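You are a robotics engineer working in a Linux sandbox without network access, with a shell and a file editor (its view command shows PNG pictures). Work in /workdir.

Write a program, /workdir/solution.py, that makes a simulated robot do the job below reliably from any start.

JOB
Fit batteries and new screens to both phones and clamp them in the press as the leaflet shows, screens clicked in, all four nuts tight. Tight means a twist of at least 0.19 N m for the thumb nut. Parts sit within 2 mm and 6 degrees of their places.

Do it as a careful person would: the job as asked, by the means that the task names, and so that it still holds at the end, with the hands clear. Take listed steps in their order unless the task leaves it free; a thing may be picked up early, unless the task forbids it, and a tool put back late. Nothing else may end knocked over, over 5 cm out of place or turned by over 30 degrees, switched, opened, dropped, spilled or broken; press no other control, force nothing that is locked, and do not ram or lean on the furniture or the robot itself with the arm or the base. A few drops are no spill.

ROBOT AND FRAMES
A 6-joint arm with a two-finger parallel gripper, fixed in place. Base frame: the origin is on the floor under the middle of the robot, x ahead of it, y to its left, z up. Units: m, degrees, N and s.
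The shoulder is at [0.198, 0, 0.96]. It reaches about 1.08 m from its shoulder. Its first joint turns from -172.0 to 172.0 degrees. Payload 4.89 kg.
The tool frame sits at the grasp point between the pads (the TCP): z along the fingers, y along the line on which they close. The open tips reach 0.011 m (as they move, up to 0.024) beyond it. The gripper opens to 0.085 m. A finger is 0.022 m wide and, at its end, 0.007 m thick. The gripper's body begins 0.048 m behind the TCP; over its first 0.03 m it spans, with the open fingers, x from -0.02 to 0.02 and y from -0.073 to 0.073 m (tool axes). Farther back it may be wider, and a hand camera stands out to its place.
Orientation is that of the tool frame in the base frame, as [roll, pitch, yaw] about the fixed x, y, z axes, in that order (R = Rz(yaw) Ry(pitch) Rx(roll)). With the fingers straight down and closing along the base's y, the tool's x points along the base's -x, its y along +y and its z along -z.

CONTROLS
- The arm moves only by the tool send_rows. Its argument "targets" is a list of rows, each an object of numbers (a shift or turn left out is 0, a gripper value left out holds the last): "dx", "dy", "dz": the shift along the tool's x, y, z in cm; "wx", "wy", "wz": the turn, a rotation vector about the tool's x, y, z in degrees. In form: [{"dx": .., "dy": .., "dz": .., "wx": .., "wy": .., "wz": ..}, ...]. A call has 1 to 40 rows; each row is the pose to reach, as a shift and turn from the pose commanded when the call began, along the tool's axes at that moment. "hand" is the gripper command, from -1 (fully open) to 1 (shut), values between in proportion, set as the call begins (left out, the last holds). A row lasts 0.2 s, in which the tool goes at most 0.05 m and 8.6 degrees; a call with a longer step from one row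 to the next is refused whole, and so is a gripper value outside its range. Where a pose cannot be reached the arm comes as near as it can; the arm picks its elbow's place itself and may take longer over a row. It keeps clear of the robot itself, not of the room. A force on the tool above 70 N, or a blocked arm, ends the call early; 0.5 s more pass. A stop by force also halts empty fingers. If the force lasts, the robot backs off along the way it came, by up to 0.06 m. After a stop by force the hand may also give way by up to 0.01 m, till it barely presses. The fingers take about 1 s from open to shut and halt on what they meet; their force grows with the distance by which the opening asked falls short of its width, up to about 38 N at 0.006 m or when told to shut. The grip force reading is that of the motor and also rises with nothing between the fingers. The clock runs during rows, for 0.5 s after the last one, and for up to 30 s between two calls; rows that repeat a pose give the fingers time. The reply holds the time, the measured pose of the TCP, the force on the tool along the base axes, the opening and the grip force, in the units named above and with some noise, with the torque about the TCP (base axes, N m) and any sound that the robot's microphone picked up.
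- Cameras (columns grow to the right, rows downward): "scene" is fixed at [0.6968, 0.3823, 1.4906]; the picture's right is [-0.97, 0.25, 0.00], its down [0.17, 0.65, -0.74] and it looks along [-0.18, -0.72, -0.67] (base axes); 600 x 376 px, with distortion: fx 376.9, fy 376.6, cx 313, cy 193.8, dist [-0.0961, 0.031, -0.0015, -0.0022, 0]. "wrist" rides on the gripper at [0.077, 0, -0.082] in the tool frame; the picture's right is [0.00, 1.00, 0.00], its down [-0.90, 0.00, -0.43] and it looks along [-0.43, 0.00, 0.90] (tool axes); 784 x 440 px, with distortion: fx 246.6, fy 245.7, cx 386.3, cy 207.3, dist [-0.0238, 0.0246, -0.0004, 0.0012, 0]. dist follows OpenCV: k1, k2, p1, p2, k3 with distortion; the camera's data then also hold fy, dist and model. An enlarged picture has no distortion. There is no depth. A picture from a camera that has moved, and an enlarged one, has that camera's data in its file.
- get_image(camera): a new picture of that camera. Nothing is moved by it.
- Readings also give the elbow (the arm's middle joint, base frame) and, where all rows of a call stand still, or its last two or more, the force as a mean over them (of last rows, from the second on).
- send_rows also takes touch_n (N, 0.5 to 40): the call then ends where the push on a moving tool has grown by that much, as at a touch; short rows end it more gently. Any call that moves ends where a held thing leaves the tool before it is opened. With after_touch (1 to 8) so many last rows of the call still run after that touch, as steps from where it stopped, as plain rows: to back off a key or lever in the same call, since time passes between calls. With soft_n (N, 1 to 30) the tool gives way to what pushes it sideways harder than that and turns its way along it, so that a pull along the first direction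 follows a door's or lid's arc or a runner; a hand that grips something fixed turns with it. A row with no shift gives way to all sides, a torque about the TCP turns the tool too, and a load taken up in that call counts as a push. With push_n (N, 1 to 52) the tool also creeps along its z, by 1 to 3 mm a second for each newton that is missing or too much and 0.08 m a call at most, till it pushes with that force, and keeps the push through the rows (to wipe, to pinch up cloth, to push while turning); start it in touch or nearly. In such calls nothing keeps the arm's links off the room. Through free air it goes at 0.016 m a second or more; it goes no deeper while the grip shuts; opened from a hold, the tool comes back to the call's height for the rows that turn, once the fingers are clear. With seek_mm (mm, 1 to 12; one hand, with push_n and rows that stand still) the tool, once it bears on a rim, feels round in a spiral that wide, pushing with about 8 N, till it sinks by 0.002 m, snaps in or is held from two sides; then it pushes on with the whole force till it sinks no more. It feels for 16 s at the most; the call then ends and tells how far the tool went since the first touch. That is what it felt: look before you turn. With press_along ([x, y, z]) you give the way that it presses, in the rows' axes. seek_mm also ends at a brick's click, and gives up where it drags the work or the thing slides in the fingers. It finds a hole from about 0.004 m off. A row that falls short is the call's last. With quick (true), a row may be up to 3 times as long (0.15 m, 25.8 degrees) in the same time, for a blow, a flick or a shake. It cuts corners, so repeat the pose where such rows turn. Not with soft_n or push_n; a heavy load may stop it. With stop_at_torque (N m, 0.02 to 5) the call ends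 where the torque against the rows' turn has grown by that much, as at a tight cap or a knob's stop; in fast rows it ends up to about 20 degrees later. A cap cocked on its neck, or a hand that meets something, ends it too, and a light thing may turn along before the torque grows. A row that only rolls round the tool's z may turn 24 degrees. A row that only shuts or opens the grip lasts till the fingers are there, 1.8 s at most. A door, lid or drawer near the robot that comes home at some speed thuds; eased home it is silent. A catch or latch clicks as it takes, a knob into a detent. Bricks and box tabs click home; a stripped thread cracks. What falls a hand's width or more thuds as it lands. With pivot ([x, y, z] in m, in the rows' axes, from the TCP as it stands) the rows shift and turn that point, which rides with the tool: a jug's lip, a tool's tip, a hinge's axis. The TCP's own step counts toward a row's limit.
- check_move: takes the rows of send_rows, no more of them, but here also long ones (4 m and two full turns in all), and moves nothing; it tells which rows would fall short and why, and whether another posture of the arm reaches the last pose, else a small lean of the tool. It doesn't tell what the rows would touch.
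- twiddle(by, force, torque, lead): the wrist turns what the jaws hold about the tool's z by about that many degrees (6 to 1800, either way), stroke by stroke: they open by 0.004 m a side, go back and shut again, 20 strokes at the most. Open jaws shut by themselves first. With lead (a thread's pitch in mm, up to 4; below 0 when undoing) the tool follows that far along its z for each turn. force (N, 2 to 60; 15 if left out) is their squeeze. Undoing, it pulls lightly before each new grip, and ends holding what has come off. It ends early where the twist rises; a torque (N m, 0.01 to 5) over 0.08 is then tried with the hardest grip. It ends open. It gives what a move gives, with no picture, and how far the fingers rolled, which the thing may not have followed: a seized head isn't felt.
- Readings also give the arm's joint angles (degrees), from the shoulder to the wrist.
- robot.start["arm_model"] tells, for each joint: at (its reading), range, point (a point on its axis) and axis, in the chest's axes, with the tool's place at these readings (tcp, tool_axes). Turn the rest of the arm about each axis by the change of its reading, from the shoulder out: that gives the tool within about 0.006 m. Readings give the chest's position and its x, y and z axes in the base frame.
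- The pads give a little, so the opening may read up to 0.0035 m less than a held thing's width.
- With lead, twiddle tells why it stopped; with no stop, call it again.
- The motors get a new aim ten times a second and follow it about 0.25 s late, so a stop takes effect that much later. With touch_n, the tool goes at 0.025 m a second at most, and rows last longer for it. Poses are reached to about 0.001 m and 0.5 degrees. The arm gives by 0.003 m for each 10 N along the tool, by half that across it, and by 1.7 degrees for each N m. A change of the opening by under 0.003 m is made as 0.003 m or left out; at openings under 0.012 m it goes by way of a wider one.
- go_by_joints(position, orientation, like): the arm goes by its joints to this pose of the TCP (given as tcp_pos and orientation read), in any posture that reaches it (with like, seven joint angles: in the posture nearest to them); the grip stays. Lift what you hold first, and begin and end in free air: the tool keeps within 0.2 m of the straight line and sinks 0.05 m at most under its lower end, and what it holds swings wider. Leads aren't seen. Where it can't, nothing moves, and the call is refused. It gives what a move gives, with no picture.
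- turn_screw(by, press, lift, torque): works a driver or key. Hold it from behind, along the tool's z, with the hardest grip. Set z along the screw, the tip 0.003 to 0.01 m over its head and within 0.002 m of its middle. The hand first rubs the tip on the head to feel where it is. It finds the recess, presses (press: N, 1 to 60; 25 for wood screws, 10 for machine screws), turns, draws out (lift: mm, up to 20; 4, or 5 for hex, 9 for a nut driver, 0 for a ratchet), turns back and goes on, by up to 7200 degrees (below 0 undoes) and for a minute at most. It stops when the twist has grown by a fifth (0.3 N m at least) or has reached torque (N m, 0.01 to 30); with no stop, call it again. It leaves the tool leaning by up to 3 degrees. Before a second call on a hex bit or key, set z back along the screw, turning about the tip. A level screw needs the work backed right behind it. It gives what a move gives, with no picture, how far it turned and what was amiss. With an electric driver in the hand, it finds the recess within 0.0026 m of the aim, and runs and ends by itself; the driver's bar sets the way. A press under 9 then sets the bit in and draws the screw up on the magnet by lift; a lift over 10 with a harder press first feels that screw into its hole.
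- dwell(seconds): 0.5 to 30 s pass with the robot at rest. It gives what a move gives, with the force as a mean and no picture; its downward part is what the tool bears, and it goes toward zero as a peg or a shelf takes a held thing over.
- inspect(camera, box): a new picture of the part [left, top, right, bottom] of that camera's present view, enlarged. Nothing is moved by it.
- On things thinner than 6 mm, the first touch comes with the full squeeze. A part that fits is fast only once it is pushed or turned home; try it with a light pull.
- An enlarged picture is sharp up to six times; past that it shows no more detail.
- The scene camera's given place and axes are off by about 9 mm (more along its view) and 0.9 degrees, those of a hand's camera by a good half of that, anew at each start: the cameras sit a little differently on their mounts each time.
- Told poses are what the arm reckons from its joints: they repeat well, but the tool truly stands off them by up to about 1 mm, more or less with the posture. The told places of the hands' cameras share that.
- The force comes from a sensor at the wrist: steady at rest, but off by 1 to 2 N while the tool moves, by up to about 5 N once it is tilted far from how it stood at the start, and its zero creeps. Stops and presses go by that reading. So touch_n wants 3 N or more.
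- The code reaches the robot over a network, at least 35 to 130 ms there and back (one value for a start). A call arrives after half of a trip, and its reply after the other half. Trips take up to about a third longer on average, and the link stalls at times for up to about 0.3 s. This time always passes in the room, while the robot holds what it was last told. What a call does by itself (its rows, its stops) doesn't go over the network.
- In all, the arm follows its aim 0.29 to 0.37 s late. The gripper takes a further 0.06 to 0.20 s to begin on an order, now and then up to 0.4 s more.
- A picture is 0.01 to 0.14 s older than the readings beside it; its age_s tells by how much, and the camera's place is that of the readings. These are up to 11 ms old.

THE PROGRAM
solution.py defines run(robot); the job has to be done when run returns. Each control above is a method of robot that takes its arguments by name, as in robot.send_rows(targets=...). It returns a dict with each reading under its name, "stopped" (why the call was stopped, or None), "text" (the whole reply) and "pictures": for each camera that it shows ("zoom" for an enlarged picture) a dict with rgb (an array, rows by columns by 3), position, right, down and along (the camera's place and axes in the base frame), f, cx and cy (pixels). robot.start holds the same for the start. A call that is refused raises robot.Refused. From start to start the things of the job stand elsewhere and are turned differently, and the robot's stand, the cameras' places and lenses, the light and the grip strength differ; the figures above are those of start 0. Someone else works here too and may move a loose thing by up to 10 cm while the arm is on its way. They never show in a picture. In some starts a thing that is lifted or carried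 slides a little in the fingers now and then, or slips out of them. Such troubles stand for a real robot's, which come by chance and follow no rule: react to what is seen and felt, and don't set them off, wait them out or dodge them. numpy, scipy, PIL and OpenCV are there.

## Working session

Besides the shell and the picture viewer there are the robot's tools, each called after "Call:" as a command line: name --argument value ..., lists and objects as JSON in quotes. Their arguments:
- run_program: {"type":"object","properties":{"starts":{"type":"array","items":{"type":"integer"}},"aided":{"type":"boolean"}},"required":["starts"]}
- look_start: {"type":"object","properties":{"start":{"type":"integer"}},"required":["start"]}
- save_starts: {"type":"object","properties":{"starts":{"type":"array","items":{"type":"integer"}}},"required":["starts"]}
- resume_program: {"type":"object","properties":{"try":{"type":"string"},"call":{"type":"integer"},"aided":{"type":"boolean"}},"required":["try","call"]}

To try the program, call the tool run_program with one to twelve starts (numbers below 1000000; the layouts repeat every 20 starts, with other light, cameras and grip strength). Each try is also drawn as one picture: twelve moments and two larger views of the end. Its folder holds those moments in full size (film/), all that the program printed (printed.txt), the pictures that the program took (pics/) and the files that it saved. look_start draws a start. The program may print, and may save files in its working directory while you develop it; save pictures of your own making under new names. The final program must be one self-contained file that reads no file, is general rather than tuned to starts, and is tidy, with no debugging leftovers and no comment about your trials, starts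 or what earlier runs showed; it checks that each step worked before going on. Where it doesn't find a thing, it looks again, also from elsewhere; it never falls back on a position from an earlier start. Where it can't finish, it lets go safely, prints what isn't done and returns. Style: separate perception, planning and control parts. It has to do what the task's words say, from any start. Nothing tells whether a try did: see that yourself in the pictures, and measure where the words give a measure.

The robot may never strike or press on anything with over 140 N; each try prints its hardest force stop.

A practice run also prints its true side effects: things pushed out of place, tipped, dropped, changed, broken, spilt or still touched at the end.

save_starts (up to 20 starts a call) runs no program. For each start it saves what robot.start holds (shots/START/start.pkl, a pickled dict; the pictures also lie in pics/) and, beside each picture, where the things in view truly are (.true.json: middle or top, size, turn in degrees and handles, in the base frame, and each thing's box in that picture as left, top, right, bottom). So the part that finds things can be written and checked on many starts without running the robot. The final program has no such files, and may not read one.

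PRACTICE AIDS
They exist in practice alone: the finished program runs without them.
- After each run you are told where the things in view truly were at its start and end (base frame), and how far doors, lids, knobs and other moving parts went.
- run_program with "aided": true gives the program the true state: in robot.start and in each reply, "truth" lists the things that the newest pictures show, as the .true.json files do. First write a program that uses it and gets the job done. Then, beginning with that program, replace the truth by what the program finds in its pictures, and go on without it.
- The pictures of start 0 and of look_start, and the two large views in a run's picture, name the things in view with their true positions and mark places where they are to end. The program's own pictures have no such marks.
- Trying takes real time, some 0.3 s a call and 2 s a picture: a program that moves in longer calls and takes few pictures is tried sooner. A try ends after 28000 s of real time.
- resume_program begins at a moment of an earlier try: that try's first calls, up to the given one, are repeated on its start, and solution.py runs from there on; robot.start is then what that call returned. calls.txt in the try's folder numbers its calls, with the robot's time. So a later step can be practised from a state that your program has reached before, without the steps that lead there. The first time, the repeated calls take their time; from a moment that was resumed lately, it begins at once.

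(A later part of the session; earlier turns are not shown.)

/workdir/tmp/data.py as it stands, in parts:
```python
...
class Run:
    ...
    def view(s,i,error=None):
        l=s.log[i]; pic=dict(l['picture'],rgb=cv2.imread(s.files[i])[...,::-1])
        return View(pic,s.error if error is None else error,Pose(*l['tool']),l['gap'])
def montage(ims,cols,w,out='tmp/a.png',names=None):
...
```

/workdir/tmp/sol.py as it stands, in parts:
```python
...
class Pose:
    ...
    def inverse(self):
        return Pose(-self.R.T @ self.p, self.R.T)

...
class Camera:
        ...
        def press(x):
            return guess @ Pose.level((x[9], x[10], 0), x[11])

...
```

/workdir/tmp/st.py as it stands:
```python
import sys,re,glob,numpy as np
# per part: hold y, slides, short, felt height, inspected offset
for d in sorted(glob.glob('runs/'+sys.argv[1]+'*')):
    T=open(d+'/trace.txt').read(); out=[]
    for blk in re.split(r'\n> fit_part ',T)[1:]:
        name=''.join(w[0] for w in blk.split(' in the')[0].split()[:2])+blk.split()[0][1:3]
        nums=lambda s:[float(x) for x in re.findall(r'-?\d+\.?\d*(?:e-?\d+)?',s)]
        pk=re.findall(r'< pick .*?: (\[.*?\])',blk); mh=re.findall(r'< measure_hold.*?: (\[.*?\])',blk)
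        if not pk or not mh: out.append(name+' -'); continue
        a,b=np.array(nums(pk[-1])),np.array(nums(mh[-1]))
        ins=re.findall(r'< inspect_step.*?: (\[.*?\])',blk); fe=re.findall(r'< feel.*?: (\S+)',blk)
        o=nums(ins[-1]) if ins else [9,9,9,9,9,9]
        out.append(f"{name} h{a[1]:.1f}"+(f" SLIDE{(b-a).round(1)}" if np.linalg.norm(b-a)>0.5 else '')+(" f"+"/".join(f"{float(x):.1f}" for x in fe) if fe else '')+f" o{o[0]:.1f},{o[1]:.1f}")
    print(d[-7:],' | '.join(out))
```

Call:
run_program --starts '[21,23,24,28,31]' --aided true

```text
start 21: the program ran to its end; ended at 801 s after 559 calls; force stops 0; side effects: none; picture: runs/022_start21/film.png
truly, at the start (base frame, m): gold phone body middle [0.568, -0.23, 0.756], turned -135.0 degrees; slim battery middle [0.722, -0.273, 0.755], turned -135.0 degrees; silicone pad middle [0.691, -0.104, 0.755], turned -135.0 degrees; press plate middle [0.693, -0.353, 0.757], turned -135.0 degrees; washer middle [0.75, -0.216, 0.754], turned -135.0 degrees; washer middle [0.785, -0.18, 0.754], turned -135.0 degrees; blue phone body middle [0.312, -0.469, 0.756], turned -137.0 degrees; slim battery middle [0.351, -0.625, 0.755], turned -137.0 degrees; silicone pad middle [0.184, -0.589, 0.755], turned -137.0 degrees; press plate middle [0.432, -0.597, 0.757], turned -137.0 degrees; washer middle [0.294, -0.651, 0.754], turned -137.0 degrees; washer middle [0.257, -0.685, 0.754], turned -137.0 degrees; white screen middle [0.629, -0.167, 0.754], turned -135.0 degrees; thumb nut middle [0.942, -0.314, 0.747], turned 87.0 degrees; thumb nut middle [0.837, -0.349, 0.747], turned -81.0 degrees; black screen middle [0.248, -0.529, 0.754], turned -137.0 degrees
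truly, at the end (base frame, m): gold phone body middle [0.555, -0.424, 0.757], turned -135.0 degrees; silicone pad middle [0.555, -0.424, 0.765], turned -135.0 degrees; press plate middle [0.555, -0.424, 0.771], turned -135.0 degrees; washer middle [0.499, -0.369, 0.776], turned -135.0 degrees; washer middle [0.61, -0.48, 0.776], turned -134.0 degrees; blue phone body middle [0.481, -0.498, 0.757], turned -135.0 degrees; silicone pad middle [0.481, -0.498, 0.765], turned -136.0 degrees; press plate middle [0.481, -0.498, 0.771], turned -135.0 degrees; washer middle [0.425, -0.442, 0.776], turned -139.0 degrees; white screen middle [0.555, -0.424, 0.761], turned -135.0 degrees; thumb nut middle [0.61, -0.479, 0.791], turned 88.0 degrees; thumb nut middle [0.499, -0.369, 0.791], turned -80.0 degrees; black screen middle [0.481, -0.498, 0.761], turned -135.0 degrees; thumb nut middle [0.426, -0.443, 0.791], turned -158.0 degrees; thumb nut middle [0.331, -0.832, 0.752], turned -45.0 degrees; parts board middle [0.697, -0.234, 0.746], turned -135.0 degrees
FAILED Trouble('no nut was found')
17 steps; wall 695

start 23: the program ran to its end; ended at 846 s after 568 calls; force stops 0; side effects: none; picture: runs/022_start23/film.png
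truly, at the start (base frame, m): gold phone body middle [0.563, -0.031, 0.756], turned -139.0 degrees; slim battery middle [0.713, -0.086, 0.755], turned -139.0 degrees; silicone pad middle [0.696, 0.084, 0.755], turned -139.0 degrees; press plate middle [0.677, -0.163, 0.757], turned -139.0 degrees; washer middle [0.746, -0.032, 0.754], turned -139.0 degrees; washer middle [0.784, 0.001, 0.754], turned -139.0 degrees; blue phone body middle [0.291, -0.292, 0.756], turned -134.0 degrees; slim battery middle [0.338, -0.446, 0.755], turned -134.0 degrees; silicone pad middle [0.169, -0.42, 0.755], turned -134.0 degrees; press plate middle [0.417, -0.413, 0.757], turned -134.0 degrees; washer middle [0.282, -0.475, 0.754], turned -134.0 degrees; white screen middle [0.63, 0.027, 0.754], turned -139.0 degrees; thumb nut middle [0.798, 0.157, 0.747], turned 108.0 degrees; thumb nut middle [0.752, -0.139, 0.752], turned -140.0 degrees; black screen middle [0.23, -0.356, 0.754], turned -134.0 degrees; thumb nut middle [0.177, -0.544, 0.747], turned -167.0 degrees
truly, at the end (base frame, m): gold phone body middle [0.554, -0.213, 0.757], turned -135.0 degrees; silicone pad middle [0.555, -0.213, 0.765], turned -135.0 degrees; press plate middle [0.555, -0.213, 0.771], turned -136.0 degrees; blue phone body middle [0.481, -0.285, 0.757], turned -135.0 degrees; silicone pad middle [0.481, -0.285, 0.765], turned -135.0 degrees; press plate middle [0.481, -0.286, 0.771], turned -135.0 degrees; washer middle [0.537, -0.341, 0.776], turned -133.0 degrees; white screen middle [0.554, -0.213, 0.761], turned -135.0 degrees; thumb nut middle [0.798, 0.157, 0.747], turned 108.0 degrees; thumb nut middle [0.61, -0.267, 0.785], turned -20.0 degrees; black screen middle [0.481, -0.285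, 0.761], turned -135.0 degrees; thumb nut middle [0.177, -0.544, 0.747], turned -167.0 degrees; thumb nut middle [0.499, -0.157, 0.791], turned -16.0 degrees; leaflet middle [0.727, -0.482, 0.873], turned -142.0 degrees; parts board middle [0.691, -0.045, 0.746], turned -139.0 degrees
FAILED Trouble('the nut at the back in the gold bay could not be fitted')
15 steps; wall 805

start 24: the program ran to its end; ended at 2375 s after 1502 calls; force stops 0; side effects: none; picture: runs/022_start24/film.png
truly, at the start (base frame, m): gold phone body middle [0.63, -0.172, 0.756], turned -135.0 degrees; slim battery middle [0.784, -0.216, 0.755], turned -135.0 degrees; silicone pad middle [0.754, -0.047, 0.755], turned -135.0 degrees; press plate middle [0.754, -0.296, 0.757], turned -135.0 degrees; washer middle [0.812, -0.159, 0.754], turned -135.0 degrees; washer middle [0.848, -0.124, 0.754], turned -135.0 degrees; blue phone body middle [0.37, -0.432, 0.756], turned -135.0 degrees; slim battery middle [0.414, -0.586, 0.755], turned -135.0 degrees; silicone pad middle [0.245, -0.556, 0.755], turned -135.0 degrees; press plate middle [0.494, -0.556, 0.757], turned -135.0 degrees; washer middle [0.357, -0.614, 0.754], turned -135.0 degrees; washer middle [0.322, -0.65, 0.754], turned -135.0 degrees; white screen middle [0.692, -0.11, 0.754], turned -135.0 degrees; thumb nut middle [0.983, -0.301, 0.747], turned 38.0 degrees; thumb nut middle [0.994, -0.166, 0.747], turned -31.0 degrees; black screen middle [0.308, -0.494, 0.754], turned -135.0 degrees
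truly, at the end (base frame, m): gold phone body middle [0.625, -0.354, 0.757], turned -135.0 degrees; silicone pad middle [0.626, -0.355, 0.765], turned -135.0 degrees; press plate middle [0.625, -0.353, 0.771], turned -135.0 degrees; blue phone body middle [0.551, -0.427, 0.757], turned -135.0 degrees; silicone pad middle [0.552, -0.428, 0.765], turned -135.0 degrees; press plate middle [0.551, -0.428, 0.771], turned -135.0 degrees; washer middle [0.606, -0.483, 0.776], turned -135.0 degrees; white screen middle [0.625, -0.354, 0.761], turned -135.0 degrees; thumb nut middle [0.68, -0.409, 0.785], turned 16.0 degrees; thumb nut middle [0.607, -0.482, 0.785], turned -39.0 degrees; black screen middle [0.551, -0.427, 0.761], turned -135.0 degrees; thumb nut middle [0.496, -0.372, 0.784], turned 145.0 degrees; thumb nut middle [0.57, -0.298, 0.785], turned -127.0 degrees; leaflet middle [0.842, -0.548, 0.873], turned -139.0 degrees; parts board middle [0.375, -0.561, 0.746], turned -135.0 degrees; parts board middle [0.759, -0.177, 0.746], turned -135.0 degrees
18 steps; wall 2223

start 28: the program ran to its end; ended at 1110 s after 811 calls; force stops 1, the hardest at 84 N; side effects: none; picture: runs/022_start28/film.png
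truly, at the start (base frame, m): gold phone body middle [0.491, -0.159, 0.756], turned -144.0 degrees; slim battery middle [0.636, -0.227, 0.755], turned -144.0 degrees; silicone pad middle [0.634, -0.056, 0.755], turned -144.0 degrees; press plate middle [0.593, -0.301, 0.757], turned -144.0 degrees; washer middle [0.673, -0.176, 0.754], turned -144.0 degrees; washer middle [0.714, -0.147, 0.754], turned -144.0 degrees; blue phone body middle [0.271, -0.443, 0.756], turned -140.0 degrees; slim battery middle [0.3, -0.601, 0.755], turned -140.0 degrees; silicone pad middle [0.135, -0.555, 0.755], turned -140.0 degrees; press plate middle [0.382, -0.578, 0.757], turned -140.0 degrees; washer middle [0.241, -0.624, 0.754], turned -140.0 degrees; washer middle [0.202, -0.656, 0.754], turned -140.0 degrees; white screen middle [0.563, -0.107, 0.754], turned -144.0 degrees; thumb nut middle [0.746, -0.011, 0.747], turned -23.0 degrees; thumb nut middle [0.694, -0.22, 0.752], turned 121.0 degrees; black screen middle [0.203, -0.499, 0.754], turned -140.0 degrees
truly, at the end (base frame, m): gold phone body middle [0.484, -0.353, 0.757], turned -135.0 degrees; press plate middle [0.411, -0.427, 0.771], turned 45.0 degrees; washer middle [0.347, -0.266, 0.741], turned -151.0 degrees; washer middle [0.429, -0.298, 0.776], turned -150.0 degrees; blue phone body middle [0.41, -0.427, 0.757], turned -135.0 degrees; press plate middle [0.484, -0.353, 0.771], turned -135.0 degrees; washer middle [0.539, -0.408, 0.776], turned -157.0 degrees; washer middle [0.355, -0.372, 0.776], turned -144.0 degrees; white screen middle [0.484, -0.353, 0.761], turned -135.0 degrees; thumb nut middle [0.746, -0.011, 0.747], turned -23.0 degrees; thumb nut middle [0.694, -0.22, 0.752], turned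 121.0 degrees; black screen middle [0.41, -0.427, 0.761], turned -135.0 degrees; thumb nut middle [0.066, -0.646, 0.747], turned -137.0 degrees; thumb nut middle [0.411, -0.764, 0.747], turned 74.0 degrees; parts board middle [0.618, -0.185, 0.746], turned -144.0 degrees; parts board middle [0.263, -0.573, 0.746], turned -140.0 degrees
FAILED Trouble('the washer at the back in the blue bay could not be fitted')
13 steps; wall 948

start 31: the program ran to its end; ended at 711 s after 526 calls; force stops 0; side effects: none; picture: runs/022_start31/film.png
truly, at the start (base frame, m): gold phone body middle [0.632, -0.027, 0.756], turned -141.0 degrees; slim battery middle [0.781, -0.087, 0.755], turned -141.0 degrees; silicone pad middle [0.769, 0.084, 0.755], turned -141.0 degrees; press plate middle [0.743, -0.163, 0.757], turned -141.0 degrees; washer middle [0.815, -0.033, 0.754], turned -141.0 degrees; washer middle [0.854, -0.002, 0.754], turned -141.0 degrees; blue phone body middle [0.351, -0.28, 0.756], turned -136.0 degrees; slim battery middle [0.393, -0.435, 0.755], turned -136.0 degrees; silicone pad middle [0.225, -0.403, 0.755], turned -136.0 degrees; press plate middle [0.474, -0.405, 0.757], turned -136.0 degrees; washer middle [0.336, -0.462, 0.754], turned -136.0 degrees; washer middle [0.301, -0.497, 0.754], turned -136.0 degrees; white screen middle [0.701, 0.028, 0.754], turned -141.0 degrees; thumb nut middle [0.852, -0.14, 0.752], turned 107.0 degrees; thumb nut middle [0.841, 0.134, 0.747], turned -9.0 degrees; black screen middle [0.288, -0.341, 0.754], turned -136.0 degrees
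truly, at the end (base frame, m): gold phone body middle [0.625, -0.212, 0.757], turned -135.0 degrees; press plate middle [0.625, -0.213, 0.771], turned -135.0 degrees; washer middle [0.68, -0.267, 0.776], turned -145.0 degrees; blue phone body middle [0.552, -0.286, 0.757], turned -135.0 degrees; silicone pad middle [0.552, -0.285, 0.765], turned -136.0 degrees; press plate middle [0.551, -0.285, 0.771], turned -135.0 degrees; washer middle [0.496, -0.23, 0.776], turned -137.0 degrees; washer middle [0.607, -0.341, 0.776], turned -136.0 degrees; white screen middle [0.625, -0.212, 0.761], turned -135.0 degrees; thumb nut middle [0.57, -0.158, 0.785], turned -159.0 degrees; thumb nut middle [0.841, 0.134, 0.747], turned -9.0 degrees; black screen middle [0.552, -0.286, 0.761], turned -135.0 degrees; thumb nut middle [0.135, -0.474, 0.747], turned 21.0 degrees; thumb nut middle [0.229, -0.517, 0.747], turned -40.0 degrees; parts board middle [0.761, -0.046, 0.746], turned -141.0 degrees; leaflet middle [0.74, -0.534, 0.873], turned -138.0 degrees
FAILED Trouble('the nut at the front in the gold bay could not be fitted')
14 steps; wall 697
```

```bash
cd /workdir && python tmp/ano.py 022 8 | cut -c1-150; grep -h ^DRAG runs/022_start28/trace.txt | cut -c1-110; python tmp/st.py 022 | cut -c1-520
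```

```text
== 022_start21 FAILED Trouble('no nut was found') | 17 steps; wall 695
   #511 place nut at the back in t: 444.9   5.4  80.5  stopped in row 3: the held thing left the tool; the commanded pose is
   #511 place nut at the back in the blue bay False
   #517 look_closely nut None
   #550 look_closely nut None
   #553 look_closely nut None
   #555 look_closely nut None
   #559 look_closely nut None
== 022_start23 FAILED Trouble('the nut at the back in the gold bay could not be fitted') | 15 steps; wall 805
   #307 pick plate: 187.4  46.1  28.6  stopped in row 3: the held thing left the tool; the commanded pose is
   #307 pick plate None
   #460 place nut at the back in t: -243.8   87.6   80.1  stopped in row 3: the held thing left the tool; the commanded pose is
   #460 place nut at the back in the gold bay False
   #491 inspect_step nut at the back in the gold None
   #516 inspect_step nut at the back in the gold None
   #541 inspect_step nut at the back in the gold None
   #566 inspect_step nut at the back in the gold None
== 022_start24 18 steps; wall 2223
   #504 pick nut None
   #513 look_closely nut None
   #800 nip nut at the back in the: -52.4  77.9  51.1  stopped in row 8: the torque grew by the amount asked; the commanded 
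   #814 nip nut at the back in the: -52.3  78.1  51.7  stopped in row 3: the torque grew by the amount asked; the commanded 
   #821 nip nut at the front in th: -52.  -78.2  51.3  stopped in row 3: the torque grew by the amount asked; the commanded 
   #828 nip nut at the back in the: -52.   78.8  50.8  stopped in row 2: the torque grew by the amount asked; the commanded 
   #835 nip nut at the front in th: -52.1 -78.1  51.3  stopped in row 10: the torque grew by the amount asked; the commanded
   #842 nip nut at the back in the: -52.2  78.2  51.4  stopped in row 3: the torque grew by the amount asked; the commanded 
   ... 62
== 022_start28 FAILED Trouble('the washer at the back in the blue bay could not be fitted') | 13 steps; wall 948
   #157 pick battery None
   #185 look_closely battery None
   #187 look_closely battery None
   #189 look_closely battery None
   #191 look_closely battery None
   #194 look_closely battery None
   #194 look_closely battery None
   #212 pick battery None
   ... 146
== 022_start31 FAILED Trouble('the nut at the front in the gold bay could not be fitted') | 14 steps; wall 697
   #427 place nut at the front in : -52.7 -77.3  68.2  stopped in row 9: the held thing left the tool; the commanded pose is
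   #427 place nut at the front in the gold bay False
   #452 inspect_step nut at the front in the gol None
   #478 inspect_step nut at the front in the gol None
   #501 inspect_step nut at the front in the gol None
   #524 inspect_step nut at the front in the gol None
DRAG gold phone body start [   0. -160.   -4.] yaw -135.0
DRAG gold phone body by 20 [-0.4  0.4  3. ] [1.4 2.  5.4] [  19. -161.   -4.] yaw -135.0
DRAG gold phone body by -20 [-1.5  2.4 10.7] [-3.2 -2.9 10.5] [   0. -160.   -4.] yaw -135.0
DRAG battery start [   0. -161.  -12.] yaw -135.0
DRAG battery by 20 [0.3 0.3 2.7] [1.9 1.1 5.4] [  20. -160.  -12.] yaw -135.0
DRAG battery by -20 [-0.6  2.1 12. ] [-1.8 -3.1 10.9] [   1. -159.  -12.] yaw -135.0
DRAG white screen start [   0. -160.   -6.] yaw -135.0
DRAG white screen by 20 [ 0.9 -1.8  6.7] [2.6 2.9 7.8] [  21. -160.   -6.] yaw -135.0
DRAG white screen by -20 [-0.1  1.9 11.9] [-3.  -2.8 11.5] [   1. -160.   -6.] yaw -135.0
DRAG pad start [   0. -161.  -12.] yaw -135.0
DRAG pad by 20 [0.8 0.2 3.1] [3.1 4.4 8.4] [  15. -161.  -12.] yaw -136.0
DRAG pad by -20 [ 0.2  2.3 12.1] [-7.3 -4.7 10.7] [   0. -161.  -12.] yaw -141.0
DRAG plate start [   1. -135.  -10.] yaw -45.0
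DRAG plate by 20 [ 0.7 -0.4  2.6] [3.1 1.7 5.5] [  18. -135.  -10.] yaw -45.0
DRAG plate by -20 [-0.2  2.3 11.6] [-2.5 -4.3 10.1] [   0. -135.  -10.] yaw -45.0
DRAG washer start [   0. -160.  -13.] yaw -151.0
DRAG washer by 20 [ 0.5 -0.4  3. ] [ 0.4 -0.7  3.1] [   0. -160.  -13.] yaw -151.0
DRAG washer by -20 [-0.5  1.7 11.7] [-2.4 -2.8 11.3] [ -18. -159.  -13.] yaw -151.0
start21 gpol h0.1 f1.3 o-0.1,-0.1 | bplu h0.1 f1.2 o-0.3,0.1 | bat h0.0 f5.7 o-0.5,0.4 | bat h0.0 f5.2 o-0.4,-0.1 | wshi h0.1 f9.3 o-0.6,-0.1 | bsla h0.1 f9.2 o0.0,-0.0 | pad h0.0 SLIDE[-0.  -0.1  1.1] f13.0 o-0.5,-0.5 | pad h0.1 f13.1 o-0.2,-0.3 | pla h0.1 f21.1 o-0.4,0.2 | pla h0.1 f21.0 o0.1,0.2 | waas h0.1 o-0.4,-0.0 | waas h0.1 o-0.1,0.5 | waas h0.1 o0.1,-0.3 | waas h0.1 o-0.2,0.7 | naut h0.0 f44.1 o-0.0,-0.1 | naut h0.0 f43.9 o-0.3,-0.1 | naut h0.0 f43.9 o0.0,0.1 | naut -
start23 gpol h0.5 f1.3 o-0.5,0.2 | bplu h0.4 f1.4 o-0.4,-0.2 | bat h0.5 f5.3 o-0.3,0.2 | bat h0.4 SLIDE[-1.4  0.1  0.9] f5.6 o-0.7,-0.1 | wshi h0.5 f9.3 o-0.4,-0.1 | bsla h0.4 f9.3 o-0.7,-0.1 | pad h0.6 f13.4 o-0.3,0.3 | pad h0.5 f13.1 o-0.5,-0.2 | pla h0.5 f21.1 o-0.6,-0.0 | pla h0.5 f21.2 o-0.3,0.3 | waas h0.5 o-0.5,0.1 | waas h0.5 o-0.5,-0.3 | waas h0.4 o-0.5,0.6 | waas h0.4 o-0.4,0.5 | naut h0.5 f44.1 o-0.2,-0.0 | naut h0.4 f37.9/37.4/37.5/37.5 o9.0,9.0
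start24 gpol h0.3 f1.3 o0.1,0.1 | bplu h0.3 f1.4 o0.1,-0.2 | bat h0.3 SLIDE[-0.2 -0.3  1.4] f5.6 o0.3,0.3 | bat h0.3 f5.3 o-0.1,0.4 | wshi h0.3 SLIDE[ 0.5 -0.5  3. ] f9.4 o-0.1,0.6 | bsla h0.3 f9.5 o0.4,-0.6 | pad h0.4 f13.4 o0.5,0.8 | pad h0.4 f13.1 o0.1,0.6 | pla h0.4 f21.4 o0.1,-0.3 | pla h0.4 f21.2 o0.7,1.0 | waas h0.3 o0.1,-0.2 | waas h0.3 o0.2,-0.1 | waas h0.3 o0.2,0.0 | waas h0.3 o0.4,0.2 | naut h0.3 f44.1 o0.1,-0.1 | naut h0.3 f44.3 o-0.1,-0.1 | naut h0.3 f43.8 o0.2,0.1 | naut h0.3 f44.2/43.9/39.7/39.7/44.0
start28 bplu h-0.0 SLIDE[-0.5 -0.  -3.4] f1.3 o-0.1,-0.0 | bat h-0.0 f5.3 o-0.4,-0.3 | bat h0.0 SLIDE[ 0.4  0.2 10.2] f5.5 o0.0,0.4 | wshi h-0.0 f9.2 o-0.6,-0.0 | bsla h0.0 f9.1 o-0.7,-0.8 | pad h0.0 SLIDE[-0.1  0.   1.3] f13.1 o-0.7,-0.4 | pla h0.0 f21.1 o-0.5,-0.0 | pla h0.0 SLIDE[-0.7 -0.   0.7] f21.1 o-0.8,0.2 | waas h-0.0 o-0.5,-0.2 | waas h0.0 o-0.6,0.1 | waas h0.0 o-0.4,-0.2 | waas -
start31 gpol h-0.0 f1.5 o-0.1,-0.2 | bplu h-0.0 f1.6 o0.2,-0.7 | bat h-0.0 f6.0/5.4 o-0.0,0.4 | bat h-0.0 f5.7 o0.6,-0.4 | wshi h0.0 f9.4 o0.1,0.1 | bsla h0.1 f9.7 o0.2,-0.6 | pad h0.1 f13.4 o0.6,-0.5 | pad h0.1 SLIDE[ 0.1 -0.2  2.2] f13.4 o-0.4,-0.4 | pla h0.0 f21.5 o0.3,0.2 | pla h0.0 f21.7 o0.4,-0.1 | waas h0.0 o0.1,0.0 | waas h-0.0 o0.2,0.2 | waas h-0.0 o0.0,-0.1 | waas h-0.0 o0.2,0.2 | naut h0.0 f35.1/38.1/37.8/37.6 o9.0,9.0
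```

```bash
cd /workdir && grep -E "^< nip|^< nut_h|^SKEW|heard" runs/022_start24/trace.txt | sed -E 's/^< nip nut at the (.)[a-z]* in the (.)[a-z]* bay: \[([-0-9.]{1,5})[0-9e-]*, ([-0-9.]{1,4}).*/\2\1 \3 \4/; s/^< nut_height.*: ([-0-9.]{1,4}).*/h\1/; s/.*#([0-9]+).*(heard: [a-z]*).*/#\1 \2/' | tr '\n' '|'; echo; grep -A8 "^> nip" runs/022_start24/trace.txt | sed -n '100,116p' | cut -c1-200
```

```text
#190 heard: snap|#227 heard: snap|h5.90|h1.70|h1.70|h6.00|h1.70|h1.70|gf 0.0 -12.|gb 0.0 12.7|gf 0.03 -12.|gb 0.0 -12.|gf -0.02 -12.|gb 0.02 -12.|gf -0.01 -12.|gb -0.03 -12.|gf -0.00 -12.|gb 0.0 -12.|gf 0.02 -12.|gb 0.009 -12.|gf 0.010 -12.|gb 0.04 -12.|gf 0.02 -12.|gb 0.05 -12.|gf 0.05 -12.|gb -0.22 -5.6|gf 0.02 -11.|gb -0.26 -10.|gf -0.16 11.5|gb -0.22 -11.|gf -0.09 12.5|gb -0.16 -12.|gf 0.22 -12.|gb -0.25 11.9|gf -0.33 11.0|gb -0.18 5.95|gf -0.25 10.5|gb -0.30 4.45|gf 0.240 11.3|gb -0.32 2.75|gf 0.08 11.9|gb -0.35 1.65|gf -0.26 10.3|gb -0.31 0.25|gf -0.26 9.05|gb -0.32 -0.6|gf 0.34 9.56|gb -0.32 -1.3|gf -0.26 8.75|gb -0.26 -3.2|gf -0.2 7.45|gb -0.32 -4.3|gf -0.26 11.3|gb -0.26 -5.2|gf -0.27 10.6|gb -0.32 -6.2|h0.10|h0.10|h5.90|h1.70|h2.00|h6.10|h1.60|h1.70|bf -0.01 -12.|bb 0.0 -12.|bf 0.02 -12.|bb 0.01 -12.|bf 0.0 -12.|bb 0.02 -12.|bf 0.0 -12.|bb 0.02 -12.|bf 0.0 -12.|bb 0.009 -12.|bf -0.01 -12.|bb -0.03 -12.|bf 0.02 -12.|bb 0.0 -12.|bf -0.01 -12.|bb -0.02 -12.|bf 0.03 -12.|bb 0.01 -12.|bf 0.03 -12.|bb 0.02 -11.|bf 0.08 -12.|bb 0.04 -12.|#1313 heard: pop|bf -0.09 -6.4|bb 0.150 -11.|bf -0.18 11.6|#1334 heard: snap|#1335 heard: pop|bb -0.27 -7.1|bf -0.26 10.7|#1347 heard: snap|#1349 heard: pop|bb -0.12 4.76|bf 0.08 11.4|#1361 heard: snap|#1363 heard: pop|bb -0.21 6.16|#1368 heard: snap|#1369 heard: pop|bf -0.29 10.8|#1375 heard: snap|#1377 heard: pop|bb -0.28 4.75|bf -0.26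 12.3|#1389 heard: snap|bb -0.25 6.06|#1396 heard: pop|#1398 heard: snap|bf -0.2 11.3|#1405 heard: pop|bb 0.27 6.46|bf -0.14 12.2|#1417 heard: snap|#1419 heard: pop|bb -0.25 8.26|bf -0.27 11.6|#1431 heard: snap|#1433 heard: pop|bb -0.3 7.15|bf -0.27 10.7|#1445 heard: snap|#1447 heard: pop|bb -0.28 6.15|bf -0.18 12.1|#1459 heard: snap|#1461 heard: pop|bb -0.22 8.86|#1466 heard: snap|#1467 heard: pop|bf -0.25 11.5|#1473 heard: snap|#1475 heard: pop|bb -0.26 7.95|bf 0.24 12.4|#1487 heard: snap|#1489 heard: pop|bb -0.29 6.75|h-0.1|h0.10|SKEW 1|
> nip nut at the back in the gold bay #752
    #753 1122.4 send {'hand': 0.18} p[-52.3 -78.1  80.5] F[-0.3 -0.1 -0.5] T-0.03 gap 35.3/0.0
    #754 1124.0 send {'hand': 0.18} p[-52.   78.1  79.9] F[-0.1  0.   0.4] T-0.03 gap 35.3/0.0
    #755 1125.0 send {'hand': 0.18} p[-52.3  78.1  67. ] F[ 0.2 -0.3  0.3] T-0.02 gap 35.3/0.1
    #756 1127.3 send {'touch_n': 5.0} p[-52.2  78.2  50.8] F[-0.2 -0.1  0.6] T-0.03 gap 35.3/0.0
    #757 1129.1 send {'hand': 0.99} p[-52.3  78.3  50.9] F[-0.  -0.1  0.6] T-0.04 gap 25.5/38.9 | thumb  [ 0. -1. 20.] t0
    #758 1131.7 send {'stop_at_torque': 0.29} p[-52.2  78.2  50.9] F[0.1 0.3 0.4] T-0.02 gap 25.5/38.6 | thumb  [-0. -1. 20.] t0
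    #759 1133.3 send {'hand': 0.18} p[-52.2  78.2  50.9] F[0.1 0.1 0.6] T-0.02 gap 34.6/0.1
< nip nut at the back in the gold bay: [0.009999999999999998, -12.735702528273926] (9s)
> nip nut at the front in the gold bay #759
    #760 1134.4 send {'hand': 0.18} p[-52.3  78.3  80.2] F[-0.2 -0.3 -0.6] T-0.02 gap 34.6/0.2
    #761 1136.0 send {'hand': 0.18} p[-52.4 -78.1  80.2] F[ 0.6 -0.5  0.4] T-0.03 gap 34.6/0.1
    #762 1137.0 send {'hand': 0.18} p[-52.2 -77.6  67.4] F[ 0.2 -0.3  0.3] T-0.01 gap 34.6/0.1
    #763 1139.3 send {'touch_n': 5.0} p[-52.3 -78.2  50.7] F[ 0.4 -0.7  0.4] T-0.04 gap 34.6/0.1
    #764 1140.9 send {'hand': 0.99} p[-52.2 -78.2  50.8] F[-0.1 -0.6  0.4] T-0.04 gap 25.8/39.1
    #765 1143.5 send {'stop_at_torque': 0.28} p[-52.3 -78.1  50.7] F[-0.1  0.   0.7] T-0.03 gap 25.8/38.5
    #766 1145.1 send {'hand': 0.18} p[-52.3 -78.1  50.7] F[-0.1 -0.1  0.5] T-0.02 gap 35.0/0.1
```

```bash
cd /workdir && grep -B3 -i "force on the tool\b.*above\|stopped in row.*force" runs/022_start28/trace.txt | grep -v touch | head -5 | cut -c1-200; python - <<'E'
import sys; sys.path.insert(0,'tmp')
from data import *
ims=[];names=[]
def add(d,call,tag=None):
    r=Run('runs/022_start%d'%d); i=[k for k,l in enumerate(r.log) if l['call']>=call and l['camera']=='wrist' and (tag is None or l['tag'].startswith(tag))][0]
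    ims.append(r.view(i).rgb); names.append(f"{d} #{r.log[i]['call']} {r.log[i]['tag'][:20]}")
    print(names[-1],[(t['name'][:9],(r.press.inverse()@(1000*np.array(t['centre']))).round(0).tolist(),t.get('tilt')) for t in r.log[i]['truth'] if t['name'] in ('thumb nut','slim battery') ][:3])
add(21,511,'scan'); add(21,516); add(23,461,'look_cl'); add(23,461,'pick'); add(31,428,'look_cl'); add(31,428,'pick'); add(28,155); add(28,184); add(28,470,'look_closely washer')
montage(ims,3,430,names=names)
E
```

```text
    #618 889.7 send {'hand': 0.99} p[  -0.5 -159.7   15.7] F[ 0.9 -0.6  0.3] T0.0 gap 0.0/29.9
    #620 892.6 send {} p[  -0.5 -159.5   11.9] F[ 0.5 -0.4  3. ] T0.0 gap 0.0/26.1
    #621 893.9 send {} p[   4.2 -159.4   11.8] F[ 0.4 -0.7  3.1] T-0.02 gap 0.0/26.8 !! stops so far: 1, the hardest at 84 N stopped in row 4: the force on the tool passed its limit at 84 N (the readi
21 #513 scan  [('slim batt', [-52.0, -9.0, 4.0], 0), ('slim batt', [52.0, -10.0, 3.0], 0), ('thumb nut', [-52.0, 77.0, 37.0], 0)]
21 #517 look_closely nut [('slim batt', [-52.0, -9.0, 4.0], 0), ('slim batt', [52.0, -10.0, 3.0], 0), ('thumb nut', [-52.0, 77.0, 37.0], 0)]
23 #466 look_closely nut [('slim batt', [-50.0, -10.0, 3.0], 0), ('slim batt', [53.0, -10.0, 4.0], 0), ('thumb nut', [-484.0, -90.0, -7.0], 0)]
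23 #471 pick nut [('slim batt', [-50.0, -10.0, 3.0], 0), ('slim batt', [53.0, -10.0, 4.0], 0), ('thumb nut', [-484.0, -90.0, -7.0], 0)]
31 #431 look_closely nut [('slim batt', [-52.0, -8.0, 3.0], 0), ('slim batt', [53.0, -10.0, 4.0], 0), ('thumb nut', [-141.0, -34.0, -2.0], 180)]
31 #434 pick nut [('slim batt', [-52.0, -8.0, 3.0], 0), ('slim batt', [53.0, -10.0, 4.0], 0), ('thumb nut', [-141.0, -34.0, -2.0], 180)]
28 #157 pick battery [('slim batt', [1.0, -159.0, -12.0], 0), ('slim batt', [253.0, 45.0, 1.0], 0), ('thumb nut', [-479.0, -57.0, -7.0], 0)]
28 #185 look_closely battery [('slim batt', [1.0, -159.0, -12.0], 0), ('slim batt', [-52.0, -10.0, 4.0], 0), ('thumb nut', [-479.0, -57.0, -7.0], 0)]
28 #602 look_closely washer [('thumb nut', [-479.0, -57.0, -7.0], 0), ('thumb nut', [-295.0, 54.0, -2.0], 0), ('thumb nut', [450.0, -89.0, -7.0], 0)]
```

View /workdir/tmp/a.png

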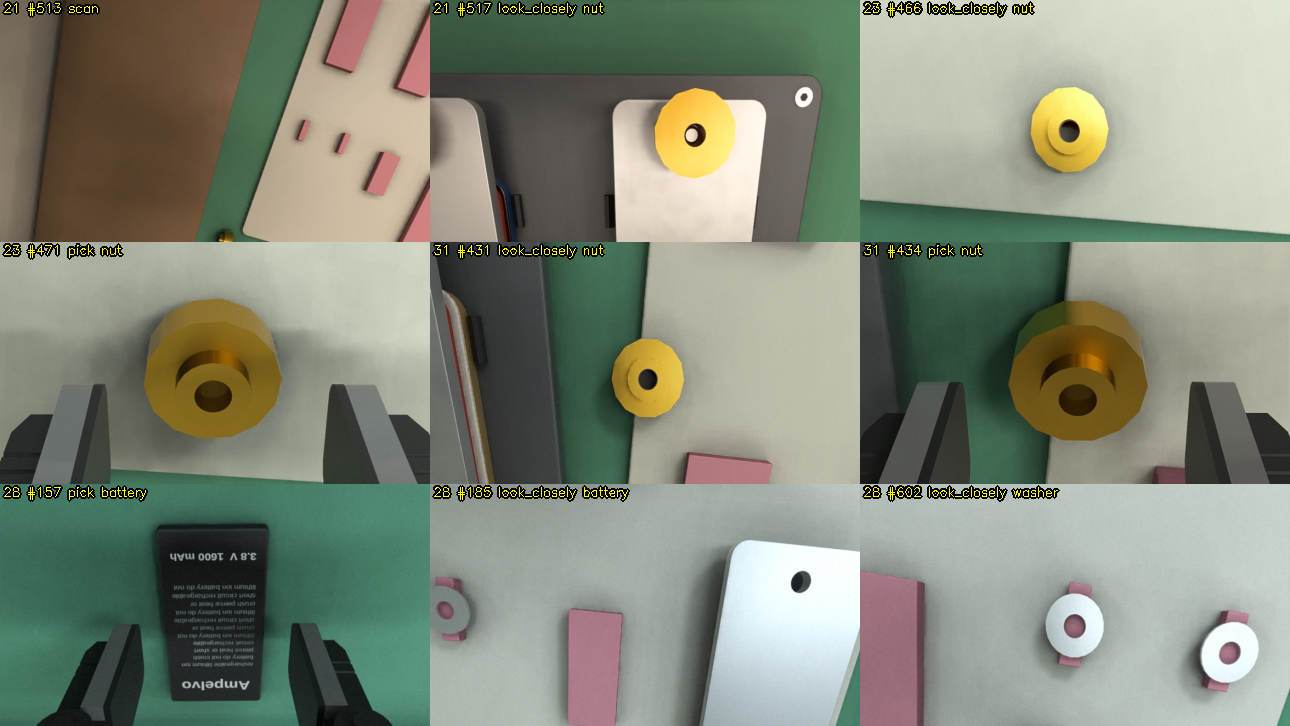

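```bash
cd /workdir && grep -E "^    #(619|62[0-9]|63[0-1]) " runs/022_start28/trace.txt | cut -c1-420; python - <<'E'
import sys; sys.path.insert(0,'tmp')
from data import *
r=Run('runs/022_start21')
for l in r.log[-30:]:
    for t in l['truth']:
        if t['name']=='thumb nut' and (r.press.inverse()@(1000*np.array(t['centre'])))[0]>200: last=(l['call'],(r.press.inverse()@(1000*np.array(t['centre']))).round(0),t.get('tilt'))
print(last)
E
sed -n '/#50[4-9] /p;/#51[01] /p' runs/022_start21/trace.txt | cut -c1-150; sed -n '/#42[3-7] /p' runs/022_start31/trace.txt | cut -c1-150
```

```text
    #619 891.6 send {'touch_n': 3.5} p[  -0.5 -159.7   11.9] F[ 0.5 -1.   0.3] T-0.01 gap 0.0/29.6 !! stopped in row 6: touch
    #620 892.6 send {} p[  -0.5 -159.5   11.9] F[ 0.5 -0.4  3. ] T0.0 gap 0.0/26.1
    #621 893.9 send {} p[   4.2 -159.4   11.8] F[ 0.4 -0.7  3.1] T-0.02 gap 0.0/26.8 !! stops so far: 1, the hardest at 84 N stopped in row 4: the force on the tool passed its limit at 84 N (the readings are from after the stop); the commanded pose is now the measured one
    #622 895.1 send {} p[   4.  -159.7   81.7] F[ 0.6 -0.8 -0.3] T-0.03 gap 0.0/30.0 !! stops so far: 1, the hardest at 84 N
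    #623 896.6 send {'hand': 0.99} p[   0.  -160.3   16.4] F[ 0.9 -0.7  0.4] T-0.01 gap 0.0/29.6 !! stops so far: 1, the hardest at 84 N
    #624 898.6 send {'touch_n': 3.5} p[  -0.1 -160.4   12.4] F[ 0.3 -0.3 -0.3] T0.0 gap 0.0/26.9 !! stops so far: 1, the hardest at 84 N stopped in row 7: touch
    #625 899.7 send {} p[   0.1 -160.1   12. ] F[-0.5  1.7 11.7] T0.0 gap 0.0/26.8 !! stops so far: 1, the hardest at 84 N
    #626 902.0 send {} p[ -18.6 -159.5   11.9] F[-2.4 -2.8 11.3] T-0.01 gap 0.0/26.8 !! stops so far: 1, the hardest at 84 N
    #627 903.3 send {} p[ -20.3 -160.2   78.1] F[ 0.6 -0.8 -0.4] T-0.04 gap 0.0/29.3 !! stops so far: 1, the hardest at 84 N
    #628 904.8 send {'hand': -1.0} p[-37.6 -84.8  66.1] F[ 0.5 -0.7  0.1] T-0.01 gap 73.8/0.1 !! stops so far: 1, the hardest at 84 N
    #629 905.9 send {'hand': -1.0} p[-36.7 -84.9  58.2] F[ 0.7 -0.7  0.3] T-0.01 gap 84.7/0.1 !! stops so far: 1, the hardest at 84 N
    #630 picture 140
    #631 907.3 send {'hand': 0.3} p[-36.7 -85.   67.4] F[ 0.5 -0.7 -0.1] T-0.02 gap 30.4/0.0 !! stops so far: 1, the hardest at 84 N
    #504 727.7 send {'hand': 0.12} p[444.7   5.7  36.9] F[-1.1  0.2  0.5] T0.03 gap 37.3/0.0
    #505 picture 106
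    #506 729.0 send {} p[444.9   5.6  28.4] F[-0.6  0.6  0.8] T0.01 gap 37.3/0.0
    #507 731.3 send {'touch_n': 5.0} p[444.9   5.3  11.5] F[-1.   0.9  0.4] T0.02 gap 37.3/0.1
    #508 733.2 send {'hand': 0.49} p[444.9   5.3  11.6] F[-0.8  1.1  0.4] T0.02 gap 23.9/16.5
    #509 picture 107
    #510 735.0 send {} p[444.6   5.4  23.4] F[ 0.1  0.9 -0.4] T0.0 gap 23.9/16.9
    #511 736.5 send {} p[444.9   5.4  80.5] F[-0.7  0.5  0. ] T0.01 gap 19.3/0.2 !! stopped in row 3: the held thing left the tool; the commanded pose
    #423 576.6 send {'hand': 0.49} p[-263.9  110.4   17. ] F[ 0.3 -0.1  0.1] T0.01 gap 24.4/17.0 | thumb  [ 0. -1. 18.] t1
    #424 picture 92
    #425 578.0 send {} p[-264.   110.4   28.3] F[ 0.3 -0.1 -0.9] T-0.02 gap 24.4/17.2 | thumb  [ 0. -2. 18.] t1
    #426 579.1 send {} p[-264.1  110.5   67.8] F[ 0.5 -0.3 -0.9] T-0.01 gap 24.4/16.5 | thumb  [ 0. -2. 17.] t1
    #427 581.4 send {} p[-52.7 -77.3  68.2] F[ 0.4 -0.1 -0.4] T-0.01 gap 21.6/0.0 !! stopped in row 9: the held thing left the tool; the commanded posTraceback (most recent call last):
  File "<stdin>", line 7, in <module>
NameError: name 'last' is not defined. Did you mean: 'list'?
```

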